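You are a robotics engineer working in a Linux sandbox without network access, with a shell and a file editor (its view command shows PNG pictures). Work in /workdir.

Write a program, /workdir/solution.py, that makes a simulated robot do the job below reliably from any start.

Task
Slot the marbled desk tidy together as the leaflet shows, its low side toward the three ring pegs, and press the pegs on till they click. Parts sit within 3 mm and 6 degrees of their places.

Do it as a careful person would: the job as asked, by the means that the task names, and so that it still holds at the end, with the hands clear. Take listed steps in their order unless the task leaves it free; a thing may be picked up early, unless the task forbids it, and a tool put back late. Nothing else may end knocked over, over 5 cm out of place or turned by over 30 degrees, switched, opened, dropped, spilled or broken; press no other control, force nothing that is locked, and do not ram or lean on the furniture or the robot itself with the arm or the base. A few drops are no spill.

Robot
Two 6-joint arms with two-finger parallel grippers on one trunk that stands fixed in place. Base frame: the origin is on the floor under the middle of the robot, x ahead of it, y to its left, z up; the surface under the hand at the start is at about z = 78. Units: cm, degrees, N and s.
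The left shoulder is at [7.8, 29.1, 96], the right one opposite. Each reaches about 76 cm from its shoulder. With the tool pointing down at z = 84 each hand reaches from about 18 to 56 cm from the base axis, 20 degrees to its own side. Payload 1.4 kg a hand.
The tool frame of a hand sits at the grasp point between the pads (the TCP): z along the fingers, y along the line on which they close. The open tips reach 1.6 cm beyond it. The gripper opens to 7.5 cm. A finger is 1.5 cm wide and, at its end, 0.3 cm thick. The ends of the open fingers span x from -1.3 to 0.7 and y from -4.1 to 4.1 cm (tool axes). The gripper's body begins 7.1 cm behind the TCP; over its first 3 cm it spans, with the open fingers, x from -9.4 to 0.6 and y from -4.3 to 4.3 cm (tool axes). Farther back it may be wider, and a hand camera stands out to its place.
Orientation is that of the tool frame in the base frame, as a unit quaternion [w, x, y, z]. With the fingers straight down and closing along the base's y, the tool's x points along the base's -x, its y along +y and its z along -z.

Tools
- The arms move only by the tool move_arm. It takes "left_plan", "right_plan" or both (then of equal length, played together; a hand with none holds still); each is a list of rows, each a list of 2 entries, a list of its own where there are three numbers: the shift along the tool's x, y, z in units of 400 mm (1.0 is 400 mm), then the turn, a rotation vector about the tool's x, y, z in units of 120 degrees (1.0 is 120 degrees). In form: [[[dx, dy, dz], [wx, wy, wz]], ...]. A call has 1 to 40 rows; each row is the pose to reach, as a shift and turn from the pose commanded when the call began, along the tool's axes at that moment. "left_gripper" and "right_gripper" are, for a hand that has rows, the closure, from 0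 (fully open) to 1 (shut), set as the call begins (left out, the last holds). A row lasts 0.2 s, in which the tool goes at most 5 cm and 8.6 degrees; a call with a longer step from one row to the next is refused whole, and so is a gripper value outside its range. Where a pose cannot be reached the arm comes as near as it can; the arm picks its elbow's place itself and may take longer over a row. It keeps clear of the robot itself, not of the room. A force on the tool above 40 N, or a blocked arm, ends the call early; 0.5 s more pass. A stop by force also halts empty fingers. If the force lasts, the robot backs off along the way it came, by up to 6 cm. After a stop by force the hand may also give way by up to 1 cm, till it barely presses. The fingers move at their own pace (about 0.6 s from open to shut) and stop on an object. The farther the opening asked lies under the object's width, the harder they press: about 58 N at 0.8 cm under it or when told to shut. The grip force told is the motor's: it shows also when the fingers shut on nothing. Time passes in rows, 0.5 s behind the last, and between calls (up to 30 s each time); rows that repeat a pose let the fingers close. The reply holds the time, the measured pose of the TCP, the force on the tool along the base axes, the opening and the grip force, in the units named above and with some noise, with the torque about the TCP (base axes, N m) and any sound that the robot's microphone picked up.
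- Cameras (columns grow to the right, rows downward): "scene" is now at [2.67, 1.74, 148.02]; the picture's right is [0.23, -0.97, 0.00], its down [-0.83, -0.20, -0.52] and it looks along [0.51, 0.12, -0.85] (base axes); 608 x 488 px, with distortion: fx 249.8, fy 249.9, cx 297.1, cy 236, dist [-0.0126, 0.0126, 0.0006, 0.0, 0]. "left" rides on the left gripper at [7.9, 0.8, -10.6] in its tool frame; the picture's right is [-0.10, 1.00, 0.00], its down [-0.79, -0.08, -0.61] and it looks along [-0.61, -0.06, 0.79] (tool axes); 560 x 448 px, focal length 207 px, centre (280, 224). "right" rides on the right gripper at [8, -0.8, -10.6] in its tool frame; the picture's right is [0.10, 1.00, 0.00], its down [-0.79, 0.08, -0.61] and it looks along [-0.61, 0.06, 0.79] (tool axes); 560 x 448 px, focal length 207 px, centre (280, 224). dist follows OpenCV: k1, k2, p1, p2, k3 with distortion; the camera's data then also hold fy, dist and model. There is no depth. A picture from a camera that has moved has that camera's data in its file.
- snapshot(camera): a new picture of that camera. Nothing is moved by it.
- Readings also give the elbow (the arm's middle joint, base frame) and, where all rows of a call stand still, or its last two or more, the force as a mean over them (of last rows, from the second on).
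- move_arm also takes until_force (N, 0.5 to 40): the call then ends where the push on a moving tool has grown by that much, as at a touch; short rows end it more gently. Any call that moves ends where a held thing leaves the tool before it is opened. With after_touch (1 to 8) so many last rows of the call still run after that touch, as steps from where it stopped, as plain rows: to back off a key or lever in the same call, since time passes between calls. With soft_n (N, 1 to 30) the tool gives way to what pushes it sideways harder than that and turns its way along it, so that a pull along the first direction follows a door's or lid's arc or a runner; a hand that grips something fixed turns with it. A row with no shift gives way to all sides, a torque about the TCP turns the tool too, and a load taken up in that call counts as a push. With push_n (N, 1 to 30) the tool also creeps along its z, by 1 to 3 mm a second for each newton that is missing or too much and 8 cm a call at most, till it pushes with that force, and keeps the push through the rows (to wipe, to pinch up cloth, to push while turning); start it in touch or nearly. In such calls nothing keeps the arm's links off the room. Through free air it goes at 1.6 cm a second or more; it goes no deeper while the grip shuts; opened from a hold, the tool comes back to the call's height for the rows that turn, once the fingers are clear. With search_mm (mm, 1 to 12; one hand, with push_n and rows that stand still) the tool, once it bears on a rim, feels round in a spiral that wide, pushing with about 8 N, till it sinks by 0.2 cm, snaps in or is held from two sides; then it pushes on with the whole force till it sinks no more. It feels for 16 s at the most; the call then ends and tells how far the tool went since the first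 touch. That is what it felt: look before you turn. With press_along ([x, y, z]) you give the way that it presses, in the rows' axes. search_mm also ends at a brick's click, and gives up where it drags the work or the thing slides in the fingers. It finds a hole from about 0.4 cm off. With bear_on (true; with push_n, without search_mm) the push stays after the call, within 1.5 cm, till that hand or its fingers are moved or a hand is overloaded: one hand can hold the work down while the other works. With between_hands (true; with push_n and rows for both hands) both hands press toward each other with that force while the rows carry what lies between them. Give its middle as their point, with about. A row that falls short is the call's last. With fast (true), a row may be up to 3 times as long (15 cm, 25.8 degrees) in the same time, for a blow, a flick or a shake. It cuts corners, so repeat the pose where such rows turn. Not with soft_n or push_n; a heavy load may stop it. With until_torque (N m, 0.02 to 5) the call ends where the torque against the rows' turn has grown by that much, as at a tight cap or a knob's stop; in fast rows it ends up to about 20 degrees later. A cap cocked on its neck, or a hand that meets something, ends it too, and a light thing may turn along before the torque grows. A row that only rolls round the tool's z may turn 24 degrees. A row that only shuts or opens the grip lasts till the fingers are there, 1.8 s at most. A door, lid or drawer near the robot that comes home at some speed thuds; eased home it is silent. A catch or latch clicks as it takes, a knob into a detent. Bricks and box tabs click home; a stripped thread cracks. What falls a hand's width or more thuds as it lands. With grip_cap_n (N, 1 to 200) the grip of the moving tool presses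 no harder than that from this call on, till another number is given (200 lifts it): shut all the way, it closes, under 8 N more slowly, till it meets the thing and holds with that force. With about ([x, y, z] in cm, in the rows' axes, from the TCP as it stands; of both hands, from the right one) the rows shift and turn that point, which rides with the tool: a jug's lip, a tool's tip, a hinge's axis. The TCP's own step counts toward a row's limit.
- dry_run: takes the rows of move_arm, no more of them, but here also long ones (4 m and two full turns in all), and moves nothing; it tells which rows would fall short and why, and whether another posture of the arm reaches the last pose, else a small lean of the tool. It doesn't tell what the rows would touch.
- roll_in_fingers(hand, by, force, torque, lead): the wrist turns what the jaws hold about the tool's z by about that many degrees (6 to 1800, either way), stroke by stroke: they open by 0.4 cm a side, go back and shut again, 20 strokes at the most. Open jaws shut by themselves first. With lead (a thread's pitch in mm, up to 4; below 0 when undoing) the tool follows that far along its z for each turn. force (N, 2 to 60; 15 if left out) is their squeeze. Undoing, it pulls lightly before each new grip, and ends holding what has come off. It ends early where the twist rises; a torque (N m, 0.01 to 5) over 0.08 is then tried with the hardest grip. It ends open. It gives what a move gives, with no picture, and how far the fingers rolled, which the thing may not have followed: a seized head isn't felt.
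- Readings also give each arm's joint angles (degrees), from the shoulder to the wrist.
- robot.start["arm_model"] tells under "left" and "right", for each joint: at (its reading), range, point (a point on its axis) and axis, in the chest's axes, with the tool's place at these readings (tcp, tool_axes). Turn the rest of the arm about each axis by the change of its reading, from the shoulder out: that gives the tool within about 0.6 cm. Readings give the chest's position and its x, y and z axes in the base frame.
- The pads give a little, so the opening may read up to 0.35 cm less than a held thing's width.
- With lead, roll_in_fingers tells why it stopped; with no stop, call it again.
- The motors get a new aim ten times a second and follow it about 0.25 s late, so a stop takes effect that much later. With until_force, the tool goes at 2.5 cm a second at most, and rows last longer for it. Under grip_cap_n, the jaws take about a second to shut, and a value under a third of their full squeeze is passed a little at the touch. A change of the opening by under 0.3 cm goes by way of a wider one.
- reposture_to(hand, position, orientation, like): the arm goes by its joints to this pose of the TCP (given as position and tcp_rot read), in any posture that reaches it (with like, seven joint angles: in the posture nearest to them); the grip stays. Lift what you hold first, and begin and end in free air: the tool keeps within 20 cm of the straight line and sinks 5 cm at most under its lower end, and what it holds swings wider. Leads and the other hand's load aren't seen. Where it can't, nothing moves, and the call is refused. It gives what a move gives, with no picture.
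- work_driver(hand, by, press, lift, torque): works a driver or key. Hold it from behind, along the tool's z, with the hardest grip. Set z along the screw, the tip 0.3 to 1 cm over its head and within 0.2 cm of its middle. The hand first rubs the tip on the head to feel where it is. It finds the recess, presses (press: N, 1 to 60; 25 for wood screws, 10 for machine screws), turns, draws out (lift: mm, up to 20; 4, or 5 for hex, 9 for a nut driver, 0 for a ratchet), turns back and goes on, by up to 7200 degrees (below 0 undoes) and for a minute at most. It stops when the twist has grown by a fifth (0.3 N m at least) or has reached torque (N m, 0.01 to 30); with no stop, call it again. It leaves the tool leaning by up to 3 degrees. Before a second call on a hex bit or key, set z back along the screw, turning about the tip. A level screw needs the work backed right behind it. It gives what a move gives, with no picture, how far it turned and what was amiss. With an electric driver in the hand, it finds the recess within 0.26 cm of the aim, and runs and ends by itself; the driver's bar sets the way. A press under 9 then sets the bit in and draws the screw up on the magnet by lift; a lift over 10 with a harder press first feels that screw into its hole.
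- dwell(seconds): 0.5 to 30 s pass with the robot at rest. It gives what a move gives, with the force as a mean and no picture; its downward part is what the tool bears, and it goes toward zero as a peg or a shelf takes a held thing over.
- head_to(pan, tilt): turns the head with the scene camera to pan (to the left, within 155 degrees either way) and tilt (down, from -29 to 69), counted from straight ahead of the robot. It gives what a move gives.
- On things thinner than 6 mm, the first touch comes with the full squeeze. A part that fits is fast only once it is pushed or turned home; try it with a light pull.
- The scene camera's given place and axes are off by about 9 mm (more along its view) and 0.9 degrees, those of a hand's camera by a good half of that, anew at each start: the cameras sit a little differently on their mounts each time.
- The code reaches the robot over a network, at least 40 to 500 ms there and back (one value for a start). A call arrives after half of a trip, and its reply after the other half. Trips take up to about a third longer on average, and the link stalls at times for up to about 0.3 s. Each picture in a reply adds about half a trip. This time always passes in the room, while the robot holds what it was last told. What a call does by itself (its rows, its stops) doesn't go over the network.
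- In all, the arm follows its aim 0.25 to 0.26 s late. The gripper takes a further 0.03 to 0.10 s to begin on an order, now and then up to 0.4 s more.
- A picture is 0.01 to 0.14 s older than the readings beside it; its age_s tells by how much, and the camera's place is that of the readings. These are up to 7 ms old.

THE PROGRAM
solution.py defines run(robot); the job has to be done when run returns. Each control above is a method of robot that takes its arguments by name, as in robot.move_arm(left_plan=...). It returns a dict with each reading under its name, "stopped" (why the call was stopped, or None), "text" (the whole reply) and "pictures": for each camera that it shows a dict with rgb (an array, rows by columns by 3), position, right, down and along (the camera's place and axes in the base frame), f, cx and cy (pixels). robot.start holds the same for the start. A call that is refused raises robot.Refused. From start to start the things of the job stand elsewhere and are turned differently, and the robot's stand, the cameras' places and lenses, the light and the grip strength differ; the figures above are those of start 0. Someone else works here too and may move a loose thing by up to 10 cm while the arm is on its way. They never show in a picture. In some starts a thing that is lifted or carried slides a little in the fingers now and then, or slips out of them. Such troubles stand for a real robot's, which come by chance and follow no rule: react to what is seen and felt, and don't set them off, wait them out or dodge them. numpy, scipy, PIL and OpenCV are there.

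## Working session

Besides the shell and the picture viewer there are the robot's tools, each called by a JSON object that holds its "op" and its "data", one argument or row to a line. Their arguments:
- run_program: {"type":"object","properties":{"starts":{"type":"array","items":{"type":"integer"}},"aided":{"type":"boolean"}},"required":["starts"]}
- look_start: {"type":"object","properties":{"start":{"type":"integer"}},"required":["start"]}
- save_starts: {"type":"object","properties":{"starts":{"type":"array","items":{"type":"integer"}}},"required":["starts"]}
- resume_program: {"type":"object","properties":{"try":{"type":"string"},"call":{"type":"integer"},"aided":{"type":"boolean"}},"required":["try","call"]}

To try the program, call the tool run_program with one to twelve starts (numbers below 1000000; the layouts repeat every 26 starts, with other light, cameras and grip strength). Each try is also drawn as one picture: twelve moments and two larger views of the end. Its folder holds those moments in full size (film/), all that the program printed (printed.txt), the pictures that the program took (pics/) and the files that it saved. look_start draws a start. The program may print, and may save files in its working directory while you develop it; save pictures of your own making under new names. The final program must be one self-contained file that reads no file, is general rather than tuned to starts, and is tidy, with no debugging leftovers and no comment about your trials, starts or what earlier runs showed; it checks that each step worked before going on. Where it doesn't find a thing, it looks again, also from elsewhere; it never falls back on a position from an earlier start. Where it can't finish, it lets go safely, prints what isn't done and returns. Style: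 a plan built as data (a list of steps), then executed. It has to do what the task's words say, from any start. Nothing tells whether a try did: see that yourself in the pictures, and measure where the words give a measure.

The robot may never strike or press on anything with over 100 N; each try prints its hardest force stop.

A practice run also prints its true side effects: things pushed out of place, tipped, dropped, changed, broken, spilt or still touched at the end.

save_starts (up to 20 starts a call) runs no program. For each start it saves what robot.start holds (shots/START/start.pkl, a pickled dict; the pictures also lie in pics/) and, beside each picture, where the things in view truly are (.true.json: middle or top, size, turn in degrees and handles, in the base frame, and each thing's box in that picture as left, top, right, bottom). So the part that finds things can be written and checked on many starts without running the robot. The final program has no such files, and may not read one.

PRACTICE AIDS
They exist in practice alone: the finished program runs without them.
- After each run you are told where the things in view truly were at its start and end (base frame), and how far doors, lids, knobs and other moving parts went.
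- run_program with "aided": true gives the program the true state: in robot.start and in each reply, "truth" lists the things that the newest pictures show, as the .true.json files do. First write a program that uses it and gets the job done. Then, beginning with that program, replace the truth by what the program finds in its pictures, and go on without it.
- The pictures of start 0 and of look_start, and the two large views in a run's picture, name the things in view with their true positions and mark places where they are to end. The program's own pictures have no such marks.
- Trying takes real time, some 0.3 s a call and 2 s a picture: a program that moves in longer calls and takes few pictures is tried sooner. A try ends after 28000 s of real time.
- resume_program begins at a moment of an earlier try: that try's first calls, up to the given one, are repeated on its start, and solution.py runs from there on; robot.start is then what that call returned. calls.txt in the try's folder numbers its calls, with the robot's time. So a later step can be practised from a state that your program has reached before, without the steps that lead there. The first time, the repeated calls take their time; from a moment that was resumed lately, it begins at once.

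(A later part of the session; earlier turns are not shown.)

```bash
cd /workdir; cat dev/p7_panels.py
```

```text
# ---------------------------------------------------------------- the base and the panels

CLEAR = (92.0, 90.7, 89.3)                    # heights of a carried panel's lower edge, over all panels; the safest first
PANEL_OPENING, LEAN_OPENING = 2.2, 3.6
LAND = 4.2 - SLOT                             # between two grooves
TILTS, USABLE_TILTS = (25, 30, 35, 40, 45), (-5, 54)
EASY, TIGHT = (2.5 * ROOM, 1.5 * ROOM), (ROOM, ROOM / 2)
GRASPED = spread(0.15, 0.05, 0.1, 0.4, 0.5, 0.4)
SLID = spread(0.7, 0.01, 0.7, 0.05, 6, 0.05)  # how far a panel may have moved between the pads
SET_DOWN = spread(0.15, 0.03, 0.2, 4, 1.5, 0.2)
SHELVED = spread(0.6, 0.03, 0.1, 2, 0.7, 0.3)


def holds_of(panel, flipped):
    """Ways to hold a panel by its upper edge, the handiest first; flipped, the fingers point to its -x."""
    way, heading = (-1, 180) if flipped else (1, 0)
    if panel.colour == "teal":
        x, depth = (-2.15, 0.2) if flipped else (-2.45, 0.4)
        return [hand((x, 0, HEIGHT["teal"] + x * CROSS_SLOPE - depth), heading, tilt) for tilt in TILTS]
    return [hand((way * x, 0, HEIGHT[panel.colour] - 0.9), heading, tilt) for x in (0.2, -2.0) for tilt in TILTS]


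def half_of(panel):
    return CROSS_HALF if panel.colour == "teal" else LONG_HALF


def on_corner(panel, pitch):
    """A panel's pose, counted from its level one, when it is tipped by so much over a lower corner."""
    corner = shift(np.sign(pitch) * half_of(panel))
    return corner @ spin(y=pitch) @ inv(corner)


class Panels(Bench):
    def long_panel(self, colour):
        return next(panel for panel in self.world.panels if panel.colour == colour)

    def flipped(self, panel):
        """Whether a panel's +x points toward the robot."""
        return panel.frame[:2, 0] @ (panel.frame[:2, 3] - self.left.points[0, :2]) < 0

    def mark_base(self):
        """Leaves those grooves and studs out of the base's shape that parts cover."""
        taken = [peg.place[0, 3] for peg in self.world.pegs if peg.on is self.base]
        self.base.shape = base_shape([colour for colour in GROOVE_Y if self.long_panel(colour).on is not self.base],
                                     [x for x in STUD_X if all(abs(x - other) > 1 for other in taken)])

    def sits(self, panel, seat):
        """Whether a panel stands all the way down in that seat; if so, the seat tells its pose best."""
        if panel.on is not self.base:
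            return False
        x, y, z, lean, pitch, yaw = six_of(inv(seat) @ panel.place)
        highest_end = z + abs(pitch) * RAD * half_of(panel)
        if max(abs(x), abs(y), abs(yaw) / 4) > 0.35 or not -0.6 < highest_end < 0.38:
            return False
        play = LEAN * (panel in self.world.loose_on(self.base))
        self.world.put(panel, self.base, seat @ spin(x=np.clip(lean, -play, play)), SEATED)
        return True

    def leaning(self, by):
        """The loose panels that lean by more than that."""
        return [panel for panel in self.world.loose_on(self.base) if panel.place[2, 2] < np.cos(by * RAD)]

    def done(self, panel, seat):
        """Whether an earlier attempt has left a panel in its seat; one that leans there is set upright."""
        self.survey()
        if panel.on is self.base:
            if self.watcher is not self.right:
                self.travel(self.left, hand((*panel.frame[:2, 3], 98), self.left.bearing(self.home()), 25))
                self.watch(self.right, panel.frame)
            self.inspect(panel)
            for _ in range(3):
                if self.sits(panel, seat) and panel in self.leaning(2.7):
                    self.straighten(panel, seat)
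        return self.sits(panel, seat)

    def straighten(self, panel, seat):
        """Brings a leaning panel upright between fingers that do not quite close."""
        arm = self.left
        self.put_away(arm)
        hold = self.hold_for(arm, panel, [self.base.frame @ seat])
        if hold is None:
            raise Trouble(f"the {panel.name} is out of reach")
        self.reach_round(arm, self.base, seat @ hold, LEAN_OPENING)
        self.watch(self.right, panel.frame)
        self.let_go(arm, panel, self.base, seat)

    def base_way(self, turned):
        """The base's poses as it is slid to its working place and turned there by so many degrees."""
        start = self.base.frame
        there = pose((*self.home(), start[2, 3]), start[:3, :3])
        return [start] + [there @ spin(z=part * turned) for part in (0, 0.25, 0.5, 0.75, 1)]

    def turn_due(self, facing):
        """How far the base has to turn for its high side to point that many degrees left of the arm's own direction."""
        return wrap(self.left.bearing(self.home()) + facing - 90 - yaw_of(self.base.frame))

    def astray(self, facing, distance, angle):
        return abs(self.turn_due(facing)) > angle or np.linalg.norm(self.base.frame[:2, 3] - self.home()) > distance

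    def turn_base(self, facing):
        """Slides the base to its working place and turns it there."""
        arm, world, yellow = self.left, self.world, self.long_panel("yellow")
        if yellow.on is self.base:
            holds = [yellow.place @ hand((0, 0, HEIGHT["yellow"] - depth), heading, tilt) @ shift(x=0.2)
                     for depth, tilt, heading in grid([0.6, 0.1], [10, 20, 30], [0, 180])]
            holds = [hold for hold in holds if world.clearance(self.base.frame @ hold, PANEL_OPENING, yellow) > 0.2]
        else:
            lands = [-0.9] if world.parts_on(self.base) else [-0.9, 3.3]
            holds = [hand((0, y, -0.5), heading, tilt) @ shift(z=-TIP) for tilt, y, heading in grid([0, 15, 30], lands, [0, 180])]
        for _ in range(5):
            if not self.astray(facing, 3, 8):
                return
            due = self.turn_due(facing)
            turned, hold = first(((turned, hold) for turned in (due, due - 360 * np.sign(due), due / 2, 0) for hold in holds
                                  if abs(turned) < 200 and arm.room(lifted(self.base.frame @ hold, 3), *straight(
                                      [frame @ hold for frame in self.base_way(turned)], 8)) > ROOM), "the base is out of reach")
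            note("turn", due, turned)
            self.park(self.right)
            if yellow.on is self.base:
                self.close_on(arm, yellow, inv(yellow.place) @ hold)
            else:
                self.grip_base(hold)
            world.loosen(self.base)
            self.look(arm, self.base)
            held = inv(self.base.frame) @ arm.tool
            try:
                arm.trace([frame @ held for frame in straight(self.base_way(turned), 1.2)])
            finally:
                now = arm.tool @ inv(held)
                world.put(self.base, None, flat(*now[:2, 3], TABLE + BASE_HEIGHT, yaw_of(now)), GUESSED)
            note("turned", arm.opening, arm.squeeze, arm.force)
            arm.grip(PANEL_OPENING if yellow.on is self.base else LAND + 0.3)
            arm.line(lifted(arm.tool, 3))
            self.look(arm, self.base)
        raise Trouble("the base does not follow the hand")

    def grip_base(self, hold):
        """Sets the fingertips into two grooves and closes them on the land between."""
        arm, aim = self.left, 0.0
        over = lambda height: lifted(self.base.frame @ hold @ shift(y=aim), height)
        self.travel(arm, over(3), opening=LAND + 0.3)
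        for height in (3, 1.2):
            self.look(arm, self.base)
            arm.line(over(height))
        self.look(arm, self.base)
        for _ in range(6):
            arm.settle(over(0.75), (0.3, 0.08, 0.2), 2)
            arm.line(over(0), pace=0.2)
            self.touched(arm, self.base)
            self.look(arm, self.base)
            miss = six_of(inv(self.base.frame @ hold) @ arm.tool)
            note("GROOVES", aim, miss, arm.force, arm.opening)
            if miss[2] > -0.25:
                return self.close(arm, LAND, LAND - 0.6)
            aim = np.clip(aim - 0.6 * miss[1], -0.2, 0.2)
            arm.line(over(1.2), pace=0.5)
            self.touched(arm, self.base)
            self.look(arm, self.base)
        raise Trouble("the fingertips do not go into the grooves")

    def reach_round(self, arm, stand, place, opening):
        """Brings the open fingers down on both sides of a panel, to that place on the rack or the base."""
        self.travel(arm, stand.frame @ place, opening=opening)
        for back, pace in ((3.5, 2.0), (0, 1.0)):
            self.look(arm, stand)
            arm.line(stand.frame @ place @ shift(z=-back), pace=pace)
        self.look(arm, stand)
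        arm.settle(stand.frame @ place, (0.15, 0.06, 0.15))

    def close_on(self, arm, panel, hold):
        self.reach_round(arm, panel.on, panel.place @ hold, PANEL_OPENING)
        self.close(arm, THICK)

    def way_out(self, arm, frame, hold, room=1.0):
        """The tool's poses from a panel's place to above all panels, or None."""
        tool = frame @ hold
        back, rises = -unit(tool[:3, 2] * (1, 1, 0)), np.maximum(np.array(CLEAR) - frame[2, 3], 0)
        low = [tool, lifted(tool, min(rises[-1], 2.8))]
        if arm.room(*low) <= room:
            return None
        highs = [pose(back * by + (0, 0, rise)) @ tool for rise in rises for by in (0, 3, 6, 9, 12)]
        return next((low + [high] for least in (max(room, 1.5 * ROOM), room) for high in highs if arm.room(high) > least), None)

    def lift(self, arm, panel, hold):
        """The tool's poses that bring a panel, within its own plane, from where it is to above all others."""
        way = self.way_out(arm, panel.frame, hold, -1)
        if not way:
            raise Trouble(f"the {panel.name} cannot be lifted clear")
        return way[1:]

    def withdraw(self, arm):
        panel = self.held(arm)
        if panel not in self.world.panels:
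            super().withdraw(arm)
        elif panel.frame[2, 3] < CLEAR[-1] - 0.5:
            arm.line(*self.lift(arm, panel, inv(panel.place)), pace=0.7)

    def hold_for(self, arm, panel, frames, rooms=EASY + TIGHT):
        """A hold with which the arm reaches a panel at all of these poses and above them, or None."""
        return next((hold for room in rooms for hold in holds_of(panel, self.flipped(panel))
                     if all(self.way_out(arm, frame, hold, room) for frame in frames)), None)

    def pick(self, arm, panel, hold):
        self.park(self.other(arm))
        self.close_on(arm, panel, hold)
        self.world.loosen(panel.on)
        self.look(arm, panel.on)
        held = inv(panel.frame) @ arm.tool
        hold = hand(held[:3, 3] * (1, 0, 1), 180 * self.flipped(panel), np.arcsin(-held[2, 0]) / RAD)
        free, high = self.lift(arm, panel, hold)
        self.world.put(panel, arm, inv(hold), GRASPED)
        self.mark_base()
        arm.line(free, pace=1.0)
        arm.line(high)

    def gauge(self, arm, panel, stand):
        """Measures a held panel against the rack or the base: face on from the other hand, edge on from its own.

        Tells whether its face was seen.
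        """
        world = self.world
        near, side = self.look(arm, stand), self.look(self.other(arm), stand)
        if arm.opening < 0.2:
            raise Trouble(f"the {panel.name} has slipped out")
        about = adjoint(shift(*inv(panel.place)[:3, 3]))
        seen = world.see(side, panel, 0.55, 20, about @ SLID @ about.T)
        world.see(near, panel, 0.3, 20)
        return seen

    def touched(self, arm, stand):
        """Allows for what a touch may have done."""
        self.world.loosen(stand)
        self.world.bend(arm)

    def let_go(self, arm, panel, stand, place):
        """Opens the hand on a panel that has been put in its place, and looks how it stands there."""
        self.world.put(panel, stand, place, SLOTTED)
        self.mark_base()
        self.touched(arm, stand)
        for opening in (THICK + 0.35, PANEL_OPENING):
            arm.grip(opening)
        arm.line(lifted(arm.tool, 2.5), pace=1.0)
        self.rise(arm)
        self.inspect(panel)
        note("INSPECT", panel.name, six_of(inv(place) @ panel.place))

    def inspect(self, panel):
        """Measures how a panel stands, from both hands."""
        pictures = [self.look(arm, panel.on) for arm in (self.left, self.right)]
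        self.world.loosen(panel, SET_DOWN if panel.on is self.base else SHELVED)
        measured = [self.world.see(picture, panel, 0.55, 20) for picture in pictures]
        if not any(measured) and max(self.world.measure(picture, panel).share for picture in pictures) < 0.35:
            raise Trouble(f"the {panel.name} does not stand where it was put")

    def free_slots(self, panel):
        taken = [part.place[1, 3] for part in self.world.parts_on(self.rack)]
        return [flat(0, y, 0, 180 * self.flipped(panel)) for y in RACK_Y if all(abs(y - other) > 2 for other in taken)]

    def put_away(self, arm):
        if self.held(arm):
            self.shelve(arm, self.held(arm))

    def holds_well(self, panel, seat):
        """Whether the left hand holds a panel so that it can bring it to its seat."""
        return (panel.on is self.left and USABLE_TILTS[0] < tilt_on(panel) < USABLE_TILTS[1]
                and self.way_out(self.left, self.base.frame @ seat, inv(panel.place)))

    def fetch(self, panel, seat, facing):
        """Gets a panel into the left hand and above its seat, with the right hand's camera watching."""
        arm = self.left
        self.put_away(self.right)
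        if self.astray(facing, 4.5, 20) or not self.holds_well(panel, seat):
            self.put_away(arm)
        if not panel.known:
            raise Trouble(f"the {panel.name} is lost")
        if panel.on is self.rack:
            self.turn_base(facing)
            if self.hold_for(arm, panel, [panel.frame, self.base.frame @ seat], EASY) is None:
                self.ferry(panel)
        if panel.on is not arm:
            hold = self.hold_for(arm, panel, [panel.frame, self.base.frame @ seat])
            if hold is None:
                raise Trouble(f"the {panel.name} is out of reach")
            self.pick(arm, panel, hold)
        self.carry(arm, panel, self.base, seat)
        if not self.holds_well(panel, seat):
            raise Trouble(f"the {panel.name} has turned between the fingers")

    def carry(self, arm, panel, stand, place):
        way = self.way_out(arm, stand.frame @ place, inv(panel.place))
        if not way:
            raise Trouble(f"the {panel.name} cannot be brought to its place")
        self.withdraw(arm)
        arm.line(way[2])
        self.watch(self.other(arm), panel.frame)
        seen = self.gauge(arm, panel, stand)
        self.watch(self.other(arm), stand.frame @ place)
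        if not seen:
            arm.line(lifted(arm.tool, CLEAR[-1] - panel.frame[2, 3]), pace=0.7)
            if not self.gauge(arm, panel, stand):
                raise Trouble(f"the {panel.name} is not seen between the fingers")

    def ferry(self, panel):
        """The right hand moves a panel to a slot of the rack that is nearer to the left one, if there is any."""
        for frame in [self.rack.frame @ slot for slot in self.free_slots(panel) if slot[1, 3] > panel.place[1, 3] + 2]:
            hold = self.hold_for(self.right, panel, [panel.frame, frame])
            if hold is not None and self.hold_for(self.left, panel, [frame]) is not None:
                self.pick(self.right, panel, hold)
                return self.shelve(self.right, panel)

    def shelve(self, arm, panel):
        """Stands the panel that a hand holds in the leftmost free slot of the rack that it reaches.

        One that has turned far between the pads lands on a corner, and is turned back in a light grip.
        """
        away = -1 if self.flipped(panel) else 1
        pitches = [by for by in (0, 10, -10, 20, -20, 30, -30) if USABLE_TILTS[0] < tilt_on(panel) - away * by < USABLE_TILTS[1]]
        reaches = lambda place, room: all(self.way_out(arm, self.rack.frame @ place @ spin(y=by), inv(panel.place), room)
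                                          for by in (0, 4 * away))
        slot, pitch = first(((slot, pitch) for pitch in pitches for room in (ROOM, 1) for slot in self.free_slots(panel)
                             if reaches(slot @ on_corner(panel, pitch), room)), "no slot is within reach")
        place = slot @ on_corner(panel, pitch)
        tool = lambda z, dip=0: self.rack.frame @ shift(z=z) @ place @ spin(y=dip * away) @ inv(panel.place)
        miss = lambda: six_of(inv(self.rack.frame @ place) @ panel.frame)
        self.park(self.other(arm))
        self.carry(arm, panel, self.rack, place)
        for _ in range(4):
            arm.line(tool(2.9, 4))
            self.look(arm, self.rack)
            arm.settle(tool(2.55, 4), (0.3, 0.04, 0.2))
            note("HOVER", pitch, miss())
            arm.line(tool(1.8, 4), tool(1.3), pace=0.2)
            self.touched(arm, self.rack)
            self.look(arm, self.rack)
            note("RAILS", miss(), arm.force)
            if miss()[2] < 1.6:
                arm.line(tool(-0.1), pace=0.4)
                note("down", miss(), arm.force)
                if pitch:
                    level = self.rack.frame @ slot @ inv(panel.place)
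                    arm.line(pose(level[:3, 3], arm.tool[:3, :3]), pace=0.3, opening=THICK - 0.1)
                    note("pivot", arm.force, arm.opening, arm.squeeze)
                return self.let_go(arm, panel, self.rack, slot)
        raise Trouble(f"the {panel.name} does not go between the rails")

    def fit_long(self, colour, facing):
        """Sets a long panel's far corner into its groove, slides it to the groove's end and lowers the rest."""
        arm, panel, seat = self.left, self.long_panel(colour), groove_seat(colour)
        miss = lambda: six_of(shift(-LONG_HALF) @ inv(self.base.frame @ seat) @ panel.frame @ shift(LONG_HALF))
        corner = lambda x, z, pitch: (self.base.frame @ seat @ shift(LONG_HALF + x, 0, z) @ spin(y=pitch)
                                      @ shift(-LONG_HALF) @ inv(panel.place))
        if self.done(panel, seat):
            return
        self.fetch(panel, seat, facing)
        for _ in range(5):
            arm.line(corner(-0.5, 1.3, 4))
            self.gauge(arm, panel, self.base)
            for _ in range(4):
                arm.line(corner(-0.5, 0.8, 4))
                if abs(miss()[1]) < 0.04 or arm.force[2] > 12:
                    break
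            note("HOVER", miss())
            arm.line(corner(-0.5, 0, 4), pace=0.2)
            self.touched(arm, self.base)
            self.look(arm, self.base)
            note("CORNER", miss(), arm.force)
            if miss()[2] < 0.3:
                arm.line(corner(0.2, 0, 4), corner(0.3, -0.05, 2), corner(0.35, -0.2, 0), pace=0.15)
                self.touched(arm, self.base)
                self.look(arm, self.base)
                note("DOWN", miss(), arm.force)
                if (np.abs(miss()) < (0.5, 0.2, 0.4, 2, 2, 0.8)).all():
                    self.let_go(arm, panel, self.base, seat)
                    break
            arm.line(lifted(arm.tool, 1.5), pace=0.5)
            self.touched(arm, self.base)
        if not self.sits(panel, seat):
            raise Trouble(f"the {panel.name} does not sit in its groove")

    def fit_cross(self, slot, x, facing):
        """Slides the cross panel from that slot of the rack down the three long ones."""
        arm, panel = self.left, self.world.panels[slot]
        seat = flat(x, GROOVE_Y["yellow"], LONG_SLOT_FLOOR - CROSS_SLOT_DEPTH - GROOVE_DEPTH, 90)
        tool = lambda z: self.base.frame @ seat @ shift(z=z) @ inv(panel.place)
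        miss = lambda: six_of(inv(self.base.frame @ seat) @ panel.frame)
        if self.done(panel, seat):
            return
        loose = self.world.loose_on(self.base) and [self.long_panel(colour) for colour in GROOVE_Y]
        for other in loose:
            self.fit_long(other.colour, facing)
        self.fetch(panel, seat, facing)
        arm.settle(tool(8.7), tries=2)
        self.gauge(arm, panel, self.base)
        if self.leaning(3.8):
            raise Trouble("a long panel has tipped over")
        arm.settle(tool(8.4), (0.15, 0.06, 0.15))
        for height in (7.2, 5.7, 4.2, 2.8, 1.6, -0.15):
            arm.line(tool(height), pace=0.4)
            self.touched(arm, self.base)
            self.look(arm, self.base)
            note("down", height, miss(), arm.force)
            if miss()[2] > max(height, 0) + 0.5 or abs(miss()[4]) > 3:
                raise Trouble(f"the {panel.name} sticks on its way down")
        for other in loose:
            self.world.put(other, self.base, groove_seat(other.colour), SEATED)
        self.let_go(arm, panel, self.base, seat)
        if not self.sits(panel, seat):
            raise Trouble(f"the {panel.name} does not sit in its slots")
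```

```bash
cd /workdir; cat dev/p8_pegs.py dev/p9_plan.py dev/hooks.py
```

```text
# ---------------------------------------------------------------- the pegs

PEG_OPENING = 3.0
LYING = shift(-PEG_HEIGHT / 2, 0, PEG_RADIUS) @ spin(y=90)
PEG_POSES = [np.eye(4)] + [spin(z=yaw) @ LYING for yaw in range(0, 360, 30)]
PATCH = spread(0.3, 0.3, 0.05, 0.3, 0.3, 10)
HEADINGS = (0, -25, 25, -50, 50, -75, 75, -100, 100)      # from the arm's own direction
ASIDES = np.array([30, 15, 45, 0, -15, -30])  # of a view of a peg
STUD_TILTS = (30, 35, 27, 40)                 # a steeper hand gets between the cross panels
LOW_TILTS = (-33, 43)                         # beyond these, the gripper or its camera meets the table


def peg_hold(tilt):
    """The tool in a peg's frame, with the middle of the fingertips on the peg."""
    return hand((0, 0, 1.2), 0, tilt) @ shift(z=-0.95)


def standing(frame):
    return frame[2, 2] > 0.7


def axis_of(frame):
    return np.arctan2(frame[1, 2], frame[0, 2]) / RAD


def foot_fits(picture, frame):
    """Whether a lying peg is that way round: the end that faces the camera has a dark hole only if it is the foot."""
    seen = inv(picture.camera) @ frame
    foot_near = inv(seen)[2, 3] < PEG_HEIGHT / 2
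    disc = grid(span(0.6, 0.1), span(0.6, 0.1), [0 if foot_near else PEG_HEIGHT])
    light = read_at(picture.rgb.max(2), picture.project(apply(seen, disc))[None])[0]
    radius = np.linalg.norm(disc[:, :2], axis=1)
    ratio = np.percentile(light[radius < 0.35], 15) / np.percentile(light[(radius > 0.4) & (radius < 0.65)], 70)
    note("hole", foot_near, ratio)
    return (ratio < 0.7) == foot_near


class Job(Panels):
    def __init__(self, robot):
        super().__init__(robot)
        self.failed_grasps, self.sighted, self.given_up = [], [], []

    def level_at(self, point):
        """The height of what a peg at that point rests on."""
        beyond = np.abs(apply(inv(self.rack.frame), (*point[:2], TABLE))[:2]) - BOARD_HALF
        return TABLE + BOARD_HEIGHT * (beyond.max() < 0.7 * PEG_RADIUS)

    def patches(self, picture, colour):
        """Places where the picture shows a patch of that colour and of a peg's size, the likeliest first."""
        like = picture.likeness(colour) * picture.free
        _, labels, stats, pixels = cv2.connectedComponentsWithStats((like > 0.5).astype(np.uint8))
        found = []
        for label in np.flatnonzero(stats[:, cv2.CC_STAT_AREA] > 3)[1:]:
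            point = picture.on_level(pixels[label], TABLE + 1.5)[0]
            point = picture.on_level(pixels[label], self.level_at(point) + PEG_HEIGHT / 2)[0]
            area = stats[label, cv2.CC_STAT_AREA] * (apply(inv(picture.camera), point)[2] / picture.f[0]) ** 2
            x, y, _ = apply(inv(self.rack.frame), point)
            fitted = any(np.linalg.norm(apply(inv(peg.frame), point)[:2]) < 2 for peg in self.world.parts_on(self.base)
                         if peg in self.world.pegs)
            if 0.4 < area < 9 and -25 < x < 18.5 and -35 < y < 48 and not fitted:
                strange = abs(np.log(area / 3.5)) + max(0, abs(x) - 15.5) / 2 + max(0, abs(y) - 21) / 10
                found.append((strange - like[labels == label].mean(), point))
        note("patches", colour, [(round(s, 2), p[:2]) for s, p in sorted(found, key=lambda f: f[0])])
        return [point for _, point in sorted(found, key=lambda f: f[0])]

    def view_of(self, arm, point, headings):
        """A pose, looking along one of the headings, from which a hand's camera has a clear view of that point, or None."""
        tidy = [(shape, self.base.frame @ place) for shape, place in self.world.body(self.base)]
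        around = point + grid([-1, 1], [-1, 1], [0])
        for heading, tilt in grid(headings, (15, 25, 35, 45)):
            low = hand(point, heading, tilt) @ shift(z=-8)
            if arm.room(low) > ROOM and (high := self.above(arm, low)) is not None:
                view = low if self.world.clearance(low, PEG_OPENING + 1) > 1.5 else high
                if not hidden(around, (view @ arm.mount)[:3, 3], tidy).any():
                    return view
        return None

    def view(self, arm, point, headings):
        """A picture of that point from the first of the headings that gives a view."""
        view = self.view_of(arm, point, headings)
        if view is not None:
            self.travel(self.use(arm), view, opening=PEG_OPENING + 1)
            if view[2, 3] < TRAVEL - 0.5:
                arm.line(view)
        picture = self.world.picture(arm.side)
        self.world.see(picture, self.rack)
        return picture

    def examine(self, arm, peg, point):
        """Tells whether the patch near that point is the peg. It takes two views to tell how a peg rests."""
        world, shares, bearing = self.world, np.zeros(len(PEG_POSES)), arm.bearing(point)
        for side in (-1, 1):
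            picture = self.view(arm, point, bearing + side * ASIDES)
            near = [other for other in self.patches(picture, peg.colour) if np.linalg.norm(other - point) < 12]
            if not near:
                return False
            point = min(near, key=lambda other: np.linalg.norm(other - point))
            places = [flat(*point[:2], self.level_at(point), 0) @ way for way in PEG_POSES]
            shares += [found.share / 2 for found in world.trials(picture, peg, places, PATCH)]
            note("examine", shares)
        shares[0] += 0.03
        if shares.max() < 0.6 or not world.choose(picture, peg, [places[shares.argmax()]], PATCH, 0.45, 8):
            return False
        if not standing(peg.frame):
            axis = wrap(2 * (axis_of(peg.frame) - bearing)) / 2
            picture = self.view(arm, point, bearing + axis * np.array([1, 0.7, 0.4]))
            world.see(picture, peg, 0.5, 8, own_axes(peg.frame, PATCH))
            if not foot_fits(picture, peg.frame):
                world.put(peg, None, peg.frame @ shift(z=PEG_HEIGHT) @ spin(x=180), own_axes(peg.frame, PATCH))
        return True

    def use(self, arm):
        self.park(self.other(arm))
        return arm

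    def gauge_peg(self, arm, peg, stand):
        """Measures the rack or the base, and how the peg sits in the fingers."""
        picture = self.look(arm, stand)
        if arm.opening < 1.3:
            raise Trouble(f"the {peg.name} has slipped out")
        if not self.world.see(picture, peg, 0.45, 6, spread(0.03, 0.01, 0.03, 0.1, 0.5, 0)):
            self.world.see(picture, peg, 0.4, 6, spread(0.3, 0.01, 0.3, 0.1, 6, 0))

    def awkwardness(self, point):
        """How often a peg near that point has seemed out of reach."""
        return sum(np.linalg.norm(point - other) < 3 for other in self.given_up)

    def find_peg(self, peg):
        """Looks for patches of its colour from above, and then at each of them from close by."""
        for camera, aside in (("scene", (0, 0)), ("right", (0, 18)), ("left", (0, -18)), ("left", (0, 0)), ("scene", (-7, 0))):
            for arm in (self.left, self.right):
                self.park(arm, aside if camera in ("scene", arm.side) else (0, 0))
            picture = self.world.picture(camera)
            if not self.world.see(picture, self.rack) and camera == "scene":
                self.find_rack()
            patches = {colour: self.patches(picture, colour) for colour in ("orange", "purple")}
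            loose = [other.colour for other in self.world.pegs if other.on is not self.base]
            self.sighted = [point for colour, points in patches.items() for point in points[:loose.count(colour)]]
            for point in sorted(patches[peg.colour][:4], key=self.awkwardness):
                arms = [arm for arm in (self.left, self.right) if self.view_of(arm, point, arm.bearing(point) + ASIDES) is not None]
                arms.sort(key=lambda arm: np.linalg.norm(point - arm.points[0]) - 8 * (arm is self.left))
                if arms and self.examine(arms[self.awkwardness(point) % len(arms)], peg, point):
                    return
        raise Trouble(f"the {peg.name} is not to be seen")

    def free(self, arm, tool, peg):
        """Whether the open hand can come down to that pose and go up again."""
        return (all(self.world.clearance(lifted(tool, by), PEG_OPENING, peg) > 0.2 for by in (0, 1, 2.5))
                and arm.room(tool, lifted(tool, 4)) > ROOM and self.above(arm, tool) is not None
                and not any(np.abs(six_of(inv(failed) @ tool)).max() < 12 for failed in self.failed_grasps)
                and not arm.meets_body(shift(-1.5, 0, -0.7) @ tool))

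    def grasps(self, arm, peg, frame, tilts):
        """Ways to take a peg that has this pose: its frame turned about its axis, the tilt of the hold, and the tool."""
        if standing(frame):
            bearing = arm.bearing(frame[:3, 3])
            ways = [(flat(*frame[:3, 3], bearing + heading), tilt, 0) for heading in HEADINGS for tilt in tilts]
        else:
            level = flat(*frame[:3, 3], axis_of(frame)) @ spin(y=90)
            ways = [(level @ spin(z=180 * (tilt < 0)), tilt, 0.15) for tilt in tilts]
        for turned, tilt, higher in ways:
            tool = lifted(turned @ peg_hold(tilt), higher)
            if self.free(arm, tool, peg):
                yield turned, tilt, tool

    def spots(self, peg):
        """Free places on the near side of the rack's board."""
        others = self.sighted + [other.frame[:3, 3] for other in self.world.pegs if other.known and other is not peg]
        points = [apply(self.rack.frame, (-7.2, y, 0)) for y in (12, 15.5, 6, 0, -6)]
        return [point for point in points if all(np.linalg.norm((point - other)[:2]) > 4.5 for other in others)]

    def stands(self, arm, peg, tilt):
        """Poses, upright or leaning a little, in which that hold can set a peg down for the left hand."""
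        lean = tilt - np.clip(tilt, *LOW_TILTS)
        for point in self.spots(peg):
            if abs(lean) < 22 and any(self.grasps(self.left, peg, pose(point), STUD_TILTS[:1])):
                for heading in HEADINGS:
                    frame = lifted(flat(*point, arm.bearing(point) + heading), abs(lean) * RAD * PEG_RADIUS) @ spin(y=lean)
                    if self.free(arm, frame @ peg_hold(tilt), peg):
                        yield frame

    def lays(self, arm, peg, tilt):
        """Poses in which that hold can lay a peg down, so that a hand can then stand it up."""
        for point in self.spots(peg):
            for yaw in range(0, 360, 30):
                frame = flat(*point, yaw) @ LYING @ spin(z=180 * (tilt < 0))
                if self.free(arm, lifted(frame @ peg_hold(tilt), 0.15), peg) and any(self.ways_to_stand(peg, frame)):
                    yield frame

    def ways_to_stand(self, peg, frame):
        for arm in (self.left, self.right):
            for turned, tilt, tool in self.grasps(arm, peg, frame, (20, 35, 5) if standing(frame) else (-47, 57, -54, 63)):
                for target in self.stands(arm, peg, tilt):
                    yield arm, turned, tool, target

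    def ways_to_lay(self, peg, frame):
        for arm in (self.right, self.left):
            for turned, tilt, tool in self.grasps(arm, peg, frame, (90, -90, -70, 110, -55, 125)):
                for target in self.lays(arm, peg, tilt):
                    yield arm, turned, tool, target

    def take_peg(self, arm, peg, turned, tool):
        world = self.world
        origin = peg.frame[:3, 3]
        follow = lambda frame: pose(peg.frame[:3, 3] - origin) @ frame
        self.failed_grasps.append(tool)
        self.travel(self.use(arm), tool, opening=PEG_OPENING)
        for height in (4, 2.2, 0, None):
            picture = world.picture(arm.side)
            world.see(picture, self.rack)
            if not world.see(picture, peg, 0.4, 7) and height is not None:
                peg.place = None
                raise Trouble(f"the {peg.name} is not where it was")
            if height is not None:
                arm.line(lifted(follow(tool), height), pace=1.0 + height / 4)
        arm.settle(follow(tool), tries=3)
        self.close(arm, 2 * PEG_RADIUS)
        self.failed_grasps = []
        self.sighted = [point for point in self.sighted if np.linalg.norm(point - origin) > 3]
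        held = inv(arm.tool) @ follow(turned)
        held[1, 3] = 0
        world.put(peg, arm, held, spread(0.05, 0.03, 0.05, 0.3, 0.5, 0.01))
        arm.line(lifted(arm.tool, 3), pace=1.0)

    def set_peg(self, arm, peg, target):
        """Sets the held peg down on the rack's board."""
        world = self.world
        place = inv(self.rack.frame) @ target
        tool = lambda height: lifted(self.rack.frame @ place, height) @ inv(peg.place)
        self.travel(arm, tool(0))
        for height in (2.5, 0):
            self.gauge_peg(arm, peg, self.rack)
            arm.line(tool(height), pace=0.3 + height / 2)
        arm.grip(PEG_OPENING)
        near, peg.on, peg.place = peg.frame[:3, 3], None, None
        arm.line(lifted(arm.tool, 3), pace=1.0)
        self.examine(arm, peg, near)

    def put_away(self, arm):
        peg = self.held(arm)
        if peg in self.world.pegs:
            tilt = tilt_on(peg)
            self.set_peg(arm, peg, first(chain(self.stands(arm, peg, tilt), self.lays(arm, peg, tilt)), "there is no room for a peg"))
        else:
            super().put_away(arm)

    def fetch_peg(self, peg, seat):
        """Gets a peg upright into the left hand, by way of the rack's board if it lies or is too far off."""
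        for _ in range(5):
            if peg.on is self.left and 24 < tilt_on(peg) < 46 and self.left.room(self.base.frame @ seat @ inv(peg.place)) > 1:
                return
            for arm in (self.left, self.right):
                self.put_away(arm)
            if not peg.known:
                self.find_peg(peg)
            self.park(self.right)
            tilts = [tilt for tilt in STUD_TILTS if self.left.room(self.base.frame @ seat @ peg_hold(tilt)) > ROOM]
            for turned, _, tool in self.grasps(self.left, peg, peg.frame, tilts if standing(peg.frame) else ()):
                return self.take_peg(self.left, peg, turned, tool)
            self.park(self.left)
            ways = chain(self.ways_to_stand(peg, peg.frame), () if standing(peg.frame) else self.ways_to_lay(peg, peg.frame))
            way = next(ways, None)
            if way is None:
                self.given_up.append(peg.frame[:3, 3])
                self.failed_grasps, peg.place = [], None
                raise Trouble(f"the {peg.name} is out of reach")
            arm, turned, tool, target = way
            note("relay", arm.side, standing(peg.frame), six_of(tool), six_of(target))
            self.take_peg(arm, peg, turned, tool)
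            self.set_peg(arm, peg, target)
        raise Trouble(f"the {peg.name} does not stay standing")

    def fit_peg(self, number, facing):
        """Sets a peg on its stud and presses it till it clicks."""
        arm, world, peg = self.left, self.world, self.world.pegs[number]
        if peg.on is self.base:
            return
        seat = flat(STUD_X[number], STUD_Y, 0.1, 90)
        self.survey()
        if self.astray(facing, 4.5, 20):
            self.put_away(arm)
        if not self.held(arm):
            self.turn_base(facing)
        self.fetch_peg(peg, seat)
        tool = lambda x, z: self.base.frame @ seat @ shift(x, 0, z) @ inv(peg.place)
        miss = lambda: six_of(inv(self.base.frame @ seat) @ peg.frame)
        clicked = lambda: arm.heard.rfind("snap") > arm.heard.rfind("pop")
        self.rise(arm)
        arm.swing(tool(-3, 10))
        for x, z in ((-1.5, 4), (0, 1.2)):
            self.gauge_peg(arm, peg, self.base)
            arm.line(tool(x, z))
        self.gauge_peg(arm, peg, self.base)
        if not 22 < tilt_on(peg) < 54:
            raise Trouble(f"the {peg.name} has turned between the fingers")
        arm.heard = ""
        for x in (0.1, -0.05, 0.25, 0.1):
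            arm.settle(tool(x, 0.9), (0.06, 0.05, 0.06), 4)
            note("hover", miss())
            arm.line(tool(x, -0.15), pace=0.15)
            world.loosen(self.base)
            self.gauge_peg(arm, peg, self.base)
            note("touch", miss(), arm.force)
            if (np.abs(miss()[:3]) < (0.5, 0.3, 0.42)).all():
                for push in (10, 18, 26):
                    if not clicked():
                        with suppress(Trouble):      # the click itself may count as a blow
                            arm.send([arm.joints] * 8, push_n=push, press_along=(-arm.tool[2, :3]).tolist())
                        note("pressed", push, miss(), arm.force)
            if clicked():
                world.put(peg, self.base, seat, SLOTTED)
                self.mark_base()
                world.loosen(self.base)
                arm.grip(2 * PEG_RADIUS + 0.6)
                arm.line(arm.tool @ shift(z=-4), pace=1.0)
                self.look(arm, self.base)
                return
            arm.line(tool(x, 1.2), pace=0.5)
            world.loosen(self.base)
            self.gauge_peg(arm, peg, self.base)
        self.put_away(arm)
        raise Trouble(f"the {peg.name} does not click")

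    def finish(self):
        for arm in (self.left, self.right):
            self.put_away(arm)
        for arm in (self.left, self.right):
            self.park(arm)

    def give_up(self):
        """Lowers whatever a hand still holds till it touches, and lets go of it there."""
        for arm in (self.left, self.right):
            part = self.held(arm)
            if part:
                part.on = None
                with suppress(Trouble):
                    arm.line(lifted(arm.tool, TABLE - (arm.tool @ part.place)[2, 3]), pace=0.5, until_force=6)
                part.place = None
                arm.grip(PEG_OPENING)
                self.withdraw(arm)


# ---------------------------------------------------------------- the plan

# Which way the base's high side points, from the left arm's own direction: at first so that the hand
# holds the long panels and the reversed cross panel comfortably, then with the studs toward the robot.
SIDEWAYS, STUDS_NEAR = -135, -25

PLAN = [
    ("find the rack and the base", Job.survey),
    ("stand the blue panel in the back groove", Job.fit_long, "blue", SIDEWAYS),
    ("stand the yellow panel in the middle groove", Job.fit_long, "yellow", SIDEWAYS),
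    ("stand the pink panel in the front groove", Job.fit_long, "pink", SIDEWAYS),
    ("slot in the first inner cross panel", Job.fit_cross, 4, 2.2, SIDEWAYS),
    ("slot in the second inner cross panel", Job.fit_cross, 0, -2.2, STUDS_NEAR),
    ("slot in the first outer cross panel", Job.fit_cross, 2, 6.6, STUDS_NEAR),
    ("slot in the second outer cross panel", Job.fit_cross, 6, -6.6, STUDS_NEAR),
    ("press on the first orange peg", Job.fit_peg, 0, STUDS_NEAR),
    ("press on the purple peg", Job.fit_peg, 1, STUDS_NEAR),
    ("press on the second orange peg", Job.fit_peg, 2, STUDS_NEAR),
    ("take the hands away", Job.finish),
]
TRIES = 6


def attempt(job, action, *details):
    """Tells whether the action went through."""
    try:
        action(job, *details)
        return True
    except (Trouble, job.robot.Refused) as trouble:
        print(f"  {trouble}")
        note("TROUBLE", trouble)
        return False


def carry_out(job, action, *details):
    for _ in range(TRIES):
        if attempt(job, action, *details):
            return True
        attempt(job, Job.recover) or attempt(job, Job.recover)
    return False


def run(robot):
    job = Job(robot)
    for number, (name, action, *details) in enumerate(PLAN):
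        if not carry_out(job, action, *details):
            if not carry_out(job, Job.finish):
                carry_out(job, Job.give_up)
            print("Not done: " + "; ".join(step[0] for step in PLAN[number:-1]))
            return
    print("The desk tidy is built.")


# ---- development hooks
import pickle, time, os
np.set_printoptions(precision=2, suppress=True, linewidth=200)
DBG = {"n": 0, "calls": 0, "t0": time.time(), "log": open("log.txt", "w"), "clock": 0}
def note(*a):
    print("%3d %4.0f" % (DBG["calls"], DBG["clock"]), *a, file=DBG["log"], flush=True)
def overlay(picture, found, tag):
    if not hasattr(picture, "im"):
        picture.im = cv2.resize(np.clip(picture.rgb, 0, 255).astype(np.uint8), None, fx=2, fy=2, interpolation=cv2.INTER_CUBIC)
        picture.n = DBG["calls"]
    px = picture.project(apply(found.frame, found.outline.points))
    for p, h in zip(px, found.hits):
        cv2.circle(picture.im, tuple(np.rint(((p + .5) * 2 - .5) * 16).astype(int)), 14, (0, 255, 0) if h else (255, 0, 0), -1, cv2.LINE_AA, 4)
    cv2.imwrite("ov%03d.jpg" % picture.n, picture.im[:, :, ::-1], [1, 88])
class Counted:
    def __init__(s, robot): s.r = robot; s.start = robot.start; s.Refused = robot.Refused
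    def __getattr__(s, name):
        def call(**k):
            reply = getattr(s.r, name)(**k); DBG["calls"] += 1; DBG["clock"] = reply.get("clock", DBG["clock"]); DBG["last"] = reply
            if name == "dry_run": note("dry", reply["text"][:90])
            elif name != "snapshot":
                known = ("clock", "stops so far", "left_", "right_", "left joints", "right joints", "chest", "head pan")
                extra = [l[:300] for l in reply["text"].split("\n") if not l.startswith(known)]
                if extra or reply["stopped"]: note("   REPLY", reply["stopped"], extra)
            elif DBG.get("job"):
                b = io.BytesIO(); _P(b).dump((DBG["job"], k["camera"], reply["pictures"][k["camera"]]))
                open("snap%03d.pkz" % DBG["calls"], "wb").write(zlib.compress(b.getvalue(), 1))
            return reply
        return call
import base64, io, traceback, zlib
class _P(pickle.Pickler):
    def persistent_id(s, o):
        if isinstance(o, Counted): return "robot"
        if isinstance(o, type) and o.__name__ in globals() and globals()[o.__name__] is o and o.__name__ in ("Job", "World", "Arm", "Thing", "Shape"): return o.__name__
class _U(pickle.Unpickler):
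    def persistent_load(s, n): return DBG["robot"] if n == "robot" else globals()[n]
RESUME, UPTO = None, 99
def run(robot):
    DBG["robot"] = robot = Counted(robot)
    try:
        first = 0
        if RESUME:
            first, DBG["calls"], job = _U(io.BytesIO(base64.b64decode(RESUME))).load()
            n = len(ERROR_SIZES); job.left.errors, job.right.errors = job.world.errors[:n], job.world.errors[n:2 * n]
        else:
            job = Job(robot)
        DBG["job"] = job
        for i, (name, action, *details) in list(enumerate(PLAN))[first:UPTO]:
            with open("state%02d_%d.pkl" % (i, DBG["calls"]), "wb") as f: _P(f).dump((i, DBG["calls"], job))
            note("=====", i, action.__name__, details)
            if not carry_out(job, action, *details):
                print("NOT DONE", name); note("NOT DONE")
                DBG["robot"].snapshot(camera="scene")
                if not carry_out(job, Job.finish): carry_out(job, Job.give_up)
                return
        print("done", DBG["calls"])
        with open("state%02d_%d.pkl" % (i + 1, DBG["calls"]), "wb") as f: _P(f).dump((i + 1, DBG["calls"], job))
    except Exception:
        note(traceback.format_exc()); print(traceback.format_exc()[-600:])
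    finally:
        note("real time", time.time() - DBG["t0"], "cpu", time.process_time())
```

```bash
cd /workdir; cat dev/lg.sh; ls runs/031_start138 | grep -v -E '^(ov|snap)' ; dev/lg.sh 031_start138 440 600 170 | head -120
```

```text
#!/bin/bash
# lg.sh RUN_START from to  -> events only
awk -v a=${2:-0} -v b=${3:-9999} '$1>=a && $1<=b' runs/$1/log.txt | grep -v " see \| dry \| examine\| patches" | cut -c1-${4:-170}
calls.txt
film
film.png
log.txt
pics
printed.txt
solution.py
state00_0.pkl
state01_3.pkl
state02_51.pkl
state03_115.pkl
state04_176.pkl
state05_250.pkl
state06_308.pkl
state07_347.pkl
state08_421.pkl
state09_666.pkl
445  608 gripped 1.68 56.5 [-1.2 -0.2  0.7]
462  632 choose right orange peg [('0.90', 27)] [ 34.24 -10.27  78.9 ] 0.0
469  643 TROUBLE the orange peg is not where it was
480  662 choose right orange peg [('1.00', 30)] [ 50.17 -22.37  78.9 ] 0.0
485  667 relay right True [ 50.02 -22.35  81.   -13.75 159.46   2.42] [34.3  -6.8  78.88  0.    0.   14.33]
494  679 gripped 1.65 57.5 [-3.7  0.2 -0.7]
511  704 choose right orange peg [('0.87', 26)] [34.52 -6.91 78.9 ] 0.0
524  721 gripped 1.62 57.8 [-3.4  4.7 15.6]
534  732 hover [ 0.08 -0.05  0.83 -0.18  0.   -0.01]
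536  734 touch [ 0.33 -0.01  0.58 -0.32 -1.46  0.28] [-6.5  3.6 16.9]
540  738 hover [-0.04  0.04  0.96  0.14  0.26 -0.14]
542  740 touch [ 0.12 -0.07  0.14 -0.02 -0.15 -0.37] [-0.3  2.8  6.9]
543  743 pressed 10 [ 0.06 -0.02 -0.12 -0.06 -0.43 -0.35] [-3.   3.8 12.1]
544  745 pressed 18 [ 0.09 -0.09 -0.21 -0.38 -0.69 -0.17] [-7.5  6.7 20.2]
545  747 pressed 26 [ 0.06 -0.12 -0.41 -0.67 -0.68 -0.1 ] [-8.7  6.8 26.6]
549  750 hover [ 0.22 -0.04  0.96 -0.08  0.28 -0.2 ]
551  753 touch [ 0.2  -0.09  0.01 -0.27  0.77 -0.22] [-0.5 -0.1  0.4]
552  755 pressed 10 [ 0.22 -0.2  -0.26 -0.82  0.2   0.03] [-3.6  4.2 13.3]
553  758 pressed 18 [ 0.23 -0.21 -0.33 -0.86  0.22  0.18] [-8.2  5.7 18.7]
554  760 pressed 26 [ 0.25 -0.21 -0.4  -0.89  0.2   0.28] [-9.5  7.6 26.2]
560  765 hover [ 0.07  0.06  0.83 -0.11  0.07 -0.05]
562  766 touch [ 0.21 -0.11  0.05 -0.24  0.68 -0.45] [ 0.8  0.1 -0.3]
563  769 pressed 10 [ 0.2  -0.2  -0.38 -0.44  0.25 -0.17] [-0.9  3.5 12.5]
564  771 pressed 18 [ 0.19 -0.19 -0.48 -0.52  0.08 -0.09] [-4.9  3.1 15.8]
565  774 pressed 26 [ 0.19 -0.2  -0.58 -0.69  0.11 -0.04] [-11.4   7.   24.8]
567  775 SURPRISE [-0.08  0.12  0.32 -0.12 -0.29  0.26]
570  778    REPLY None ['heard: pop']
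572  781 SURPRISE [ 0.68 -1.21 -0.13 -0.16 -0.39 -0.33]
585  800 choose left orange peg [('0.90', 27)] [35.15 -7.25 78.9 ] 0.0
585  800 TROUBLE the orange peg does not click
596  812 gripped 1.68 56.4 [-0.2  1.1 -0.2]
```

```bash
cd /workdir; ls runs/031_start143 | grep -v -E '^(ov|snap)' ; dev/lg.sh 031_start143 150 260 170 | head -60; cat dev/load.py dev/t29.py
```

```text
calls.txt
film
film.png
log.txt
pics
printed.txt
solution.py
state00_0.pkl
state01_3.pkl
state02_62.pkl
state03_126.pkl
state04_158.pkl
150  225 CORNER [-0.56 -0.05  0.18  0.14  3.93  0.11] [0.4 0.6 1. ]
152  230 DOWN [-0.01  0.02 -0.1  -0.22  0.52  0.18] [2.7 2.7 6.1]
158  237 INSPECT pink panel [ 0.01  0.   -0.05 -0.17 -0.19 -0.06]
158  237 ===== 4 fit_cross [4, 2.2, -135]
176  268 INSPECT blue panel [ 0.   -0.   -0.01 -0.2  -0.02 -0.06]
191  293 gripped 0.39 56.0 [ 3.6 -6.5  0.4]
194  297    REPLY stopped in row 7 (left hand): the held thing left the tool; the commanded pose is now the measured one ['stopped in row 7 (left hand): the held thing le
194  297 TROUBLE the left arm was stopped (stopped in row 7 (left hand): the held thing left the tool; the commanded pose is now the measured one)
195  298 LOST teal panel
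203  308 TROUBLE the teal panel is lost
209  308 TROUBLE the teal panel is lost
215  308 TROUBLE the teal panel is lost
221  308 TROUBLE the teal panel is lost
227  308 TROUBLE the teal panel is lost
227  308 NOT DONE
230  342 real time 862.182715177536 cpu 75.616103275
import glob, json, pickle, zlib, io, time, sys
for f in sorted(glob.glob('dev/p[1-9]_*.py'))+['dev/dbg.py']: exec(compile(open(f).read(),f,'exec'))
np.set_printoptions(precision=2, suppress=True, linewidth=200)
def note(*a): print('   ',*a)
class Fake:
    class Refused(Exception): pass
    def __init__(s,st): s.start=st
    def dry_run(s,**k): return {'text':''}
def truth(s):
    th={}
    for c in ['scene','left','right']:
        for t in json.load(open(f'shots/{s}/pics/000_{c}.true.json'))['things']: th[(t['name'],tuple(t['centre']))]=t
    return list(th.values())
OV=[]
def overlay(picture, found, tag=''):
    if not hasattr(picture, "im"):
        picture.im = cv2.resize(np.clip(picture.rgb, 0, 255).astype(np.uint8), None, fx=2, fy=2, interpolation=cv2.INTER_CUBIC)
    px = picture.project(apply(found.frame, found.outline.points))
    for p, h in zip(px, found.hits):
        cv2.circle(picture.im, tuple(np.rint(((p + .5) * 2 - .5) * 16).astype(int)), 14, (0, 255, 0) if h else (255, 0, 0), -1, cv2.LINE_AA, 4)
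class _U(pickle.Unpickler):
    def persistent_load(s, n): return Fake(None) if n == "robot" else globals()[n]
def fix(job):
    n = len(ERROR_SIZES); job.left.errors, job.right.errors = job.world.errors[:n], job.world.errors[n:2 * n]
    if not hasattr(job.world,'whites'): job.world.whites={c:[] for c in job.world.index}
    for k in ('sighted','given_up'): job.__dict__.setdefault(k,[])
    return job
def snap(run, n):
    job,cam,data=_U(io.BytesIO(zlib.decompress(open(glob.glob(f'runs/{run}*/snap{n:03d}.pkz')[0],'rb').read()))).load()
    fix(job); return job, job.world.picture(cam,data)
def save(pics,crop=None,cols=2,scale=1):
    from PIL import Image
    ims=[Image.fromarray(getattr(p,'im',None) if hasattr(p,'im') else cv2.resize(np.clip(p.rgb,0,255).astype(np.uint8),None,fx=2,fy=2)) for p in pics]
    if crop: ims=[i.crop(crop) for i in ims]
    ims=[i.resize((int(i.width*scale),int(i.height*scale))) for i in ims]
    w=max(i.width for i in ims);h=max(i.height for i in ims)
    M=Image.new('RGB',(w*min(cols,len(ims)),h*((len(ims)+cols-1)//cols)))
    for k,i in enumerate(ims): M.paste(i,((k%cols)*w,(k//cols)*h))
    M.save('pics/a.png')
exec(open('dev/load.py').read())
def note(*a): pass
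def setup(s):
    job=Job(Fake(pickle.load(open(f'shots/{s}/start.pkl','rb')))); w=job.world; T=truth(s)
    r=[t for t in T if t['name']=='panel board'][0]
    w.put(w.rack,None,flat(*r['centre'][:2],78.9,r['yaw']+90),GUESSED)
    return job
for s in map(int,sys.argv[1:]):
    job=setup(s); w=job.world; out=[]; t0=time.time(); L=job.left
    for name,action,*d in PLAN[1:8]:
        w.put(w.base,None,flat(*job.home(),79.5,L.bearing(job.home())+d[-1]-90),GUESSED)
        if action is Job.fit_long: panel,seat=job.long_panel(d[0]),groove_seat(d[0])
        else: panel,seat=w.panels[d[0]],flat(d[1],1.2,.05,90)
        f=''
        hold=job.hold_for(L,panel,[panel.frame,w.base.frame@seat],EASY if not f else EASY+TIGHT)
        if hold is None:
            f='F'
            pl=next((p for p in job.free_slots(panel) if job.hold_for(L,panel,[w.rack.frame@p]) is not None and job.hold_for(job.right,panel,[panel.frame,w.rack.frame@p]) is not None),None)
            if pl is None: out.append('NONE'); continue
            panel.place=pl; hold=job.hold_for(L,panel,[panel.frame,w.base.frame@seat],EASY if not f else EASY+TIGHT)
        a,b=job.way_out(L,panel.frame,hold),job.way_out(L,w.base.frame@seat,hold)
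        d=lambda way:'%.0f/%.0f'%((way[2]@inv(hold))[2,3],np.linalg.norm((way[2]-way[0])[:2,3]))
        out.append(f+'t%d r%d '%(round(np.arcsin(abs(hold[0,2]))/RAD),L.room(*a,*b))+d(a)+' '+d(b))
        w.put(panel,w.base,seat,SLOTTED)
    print(s,' | '.join(out),'%.0fs'%(time.time()-t0),flush=True)
```

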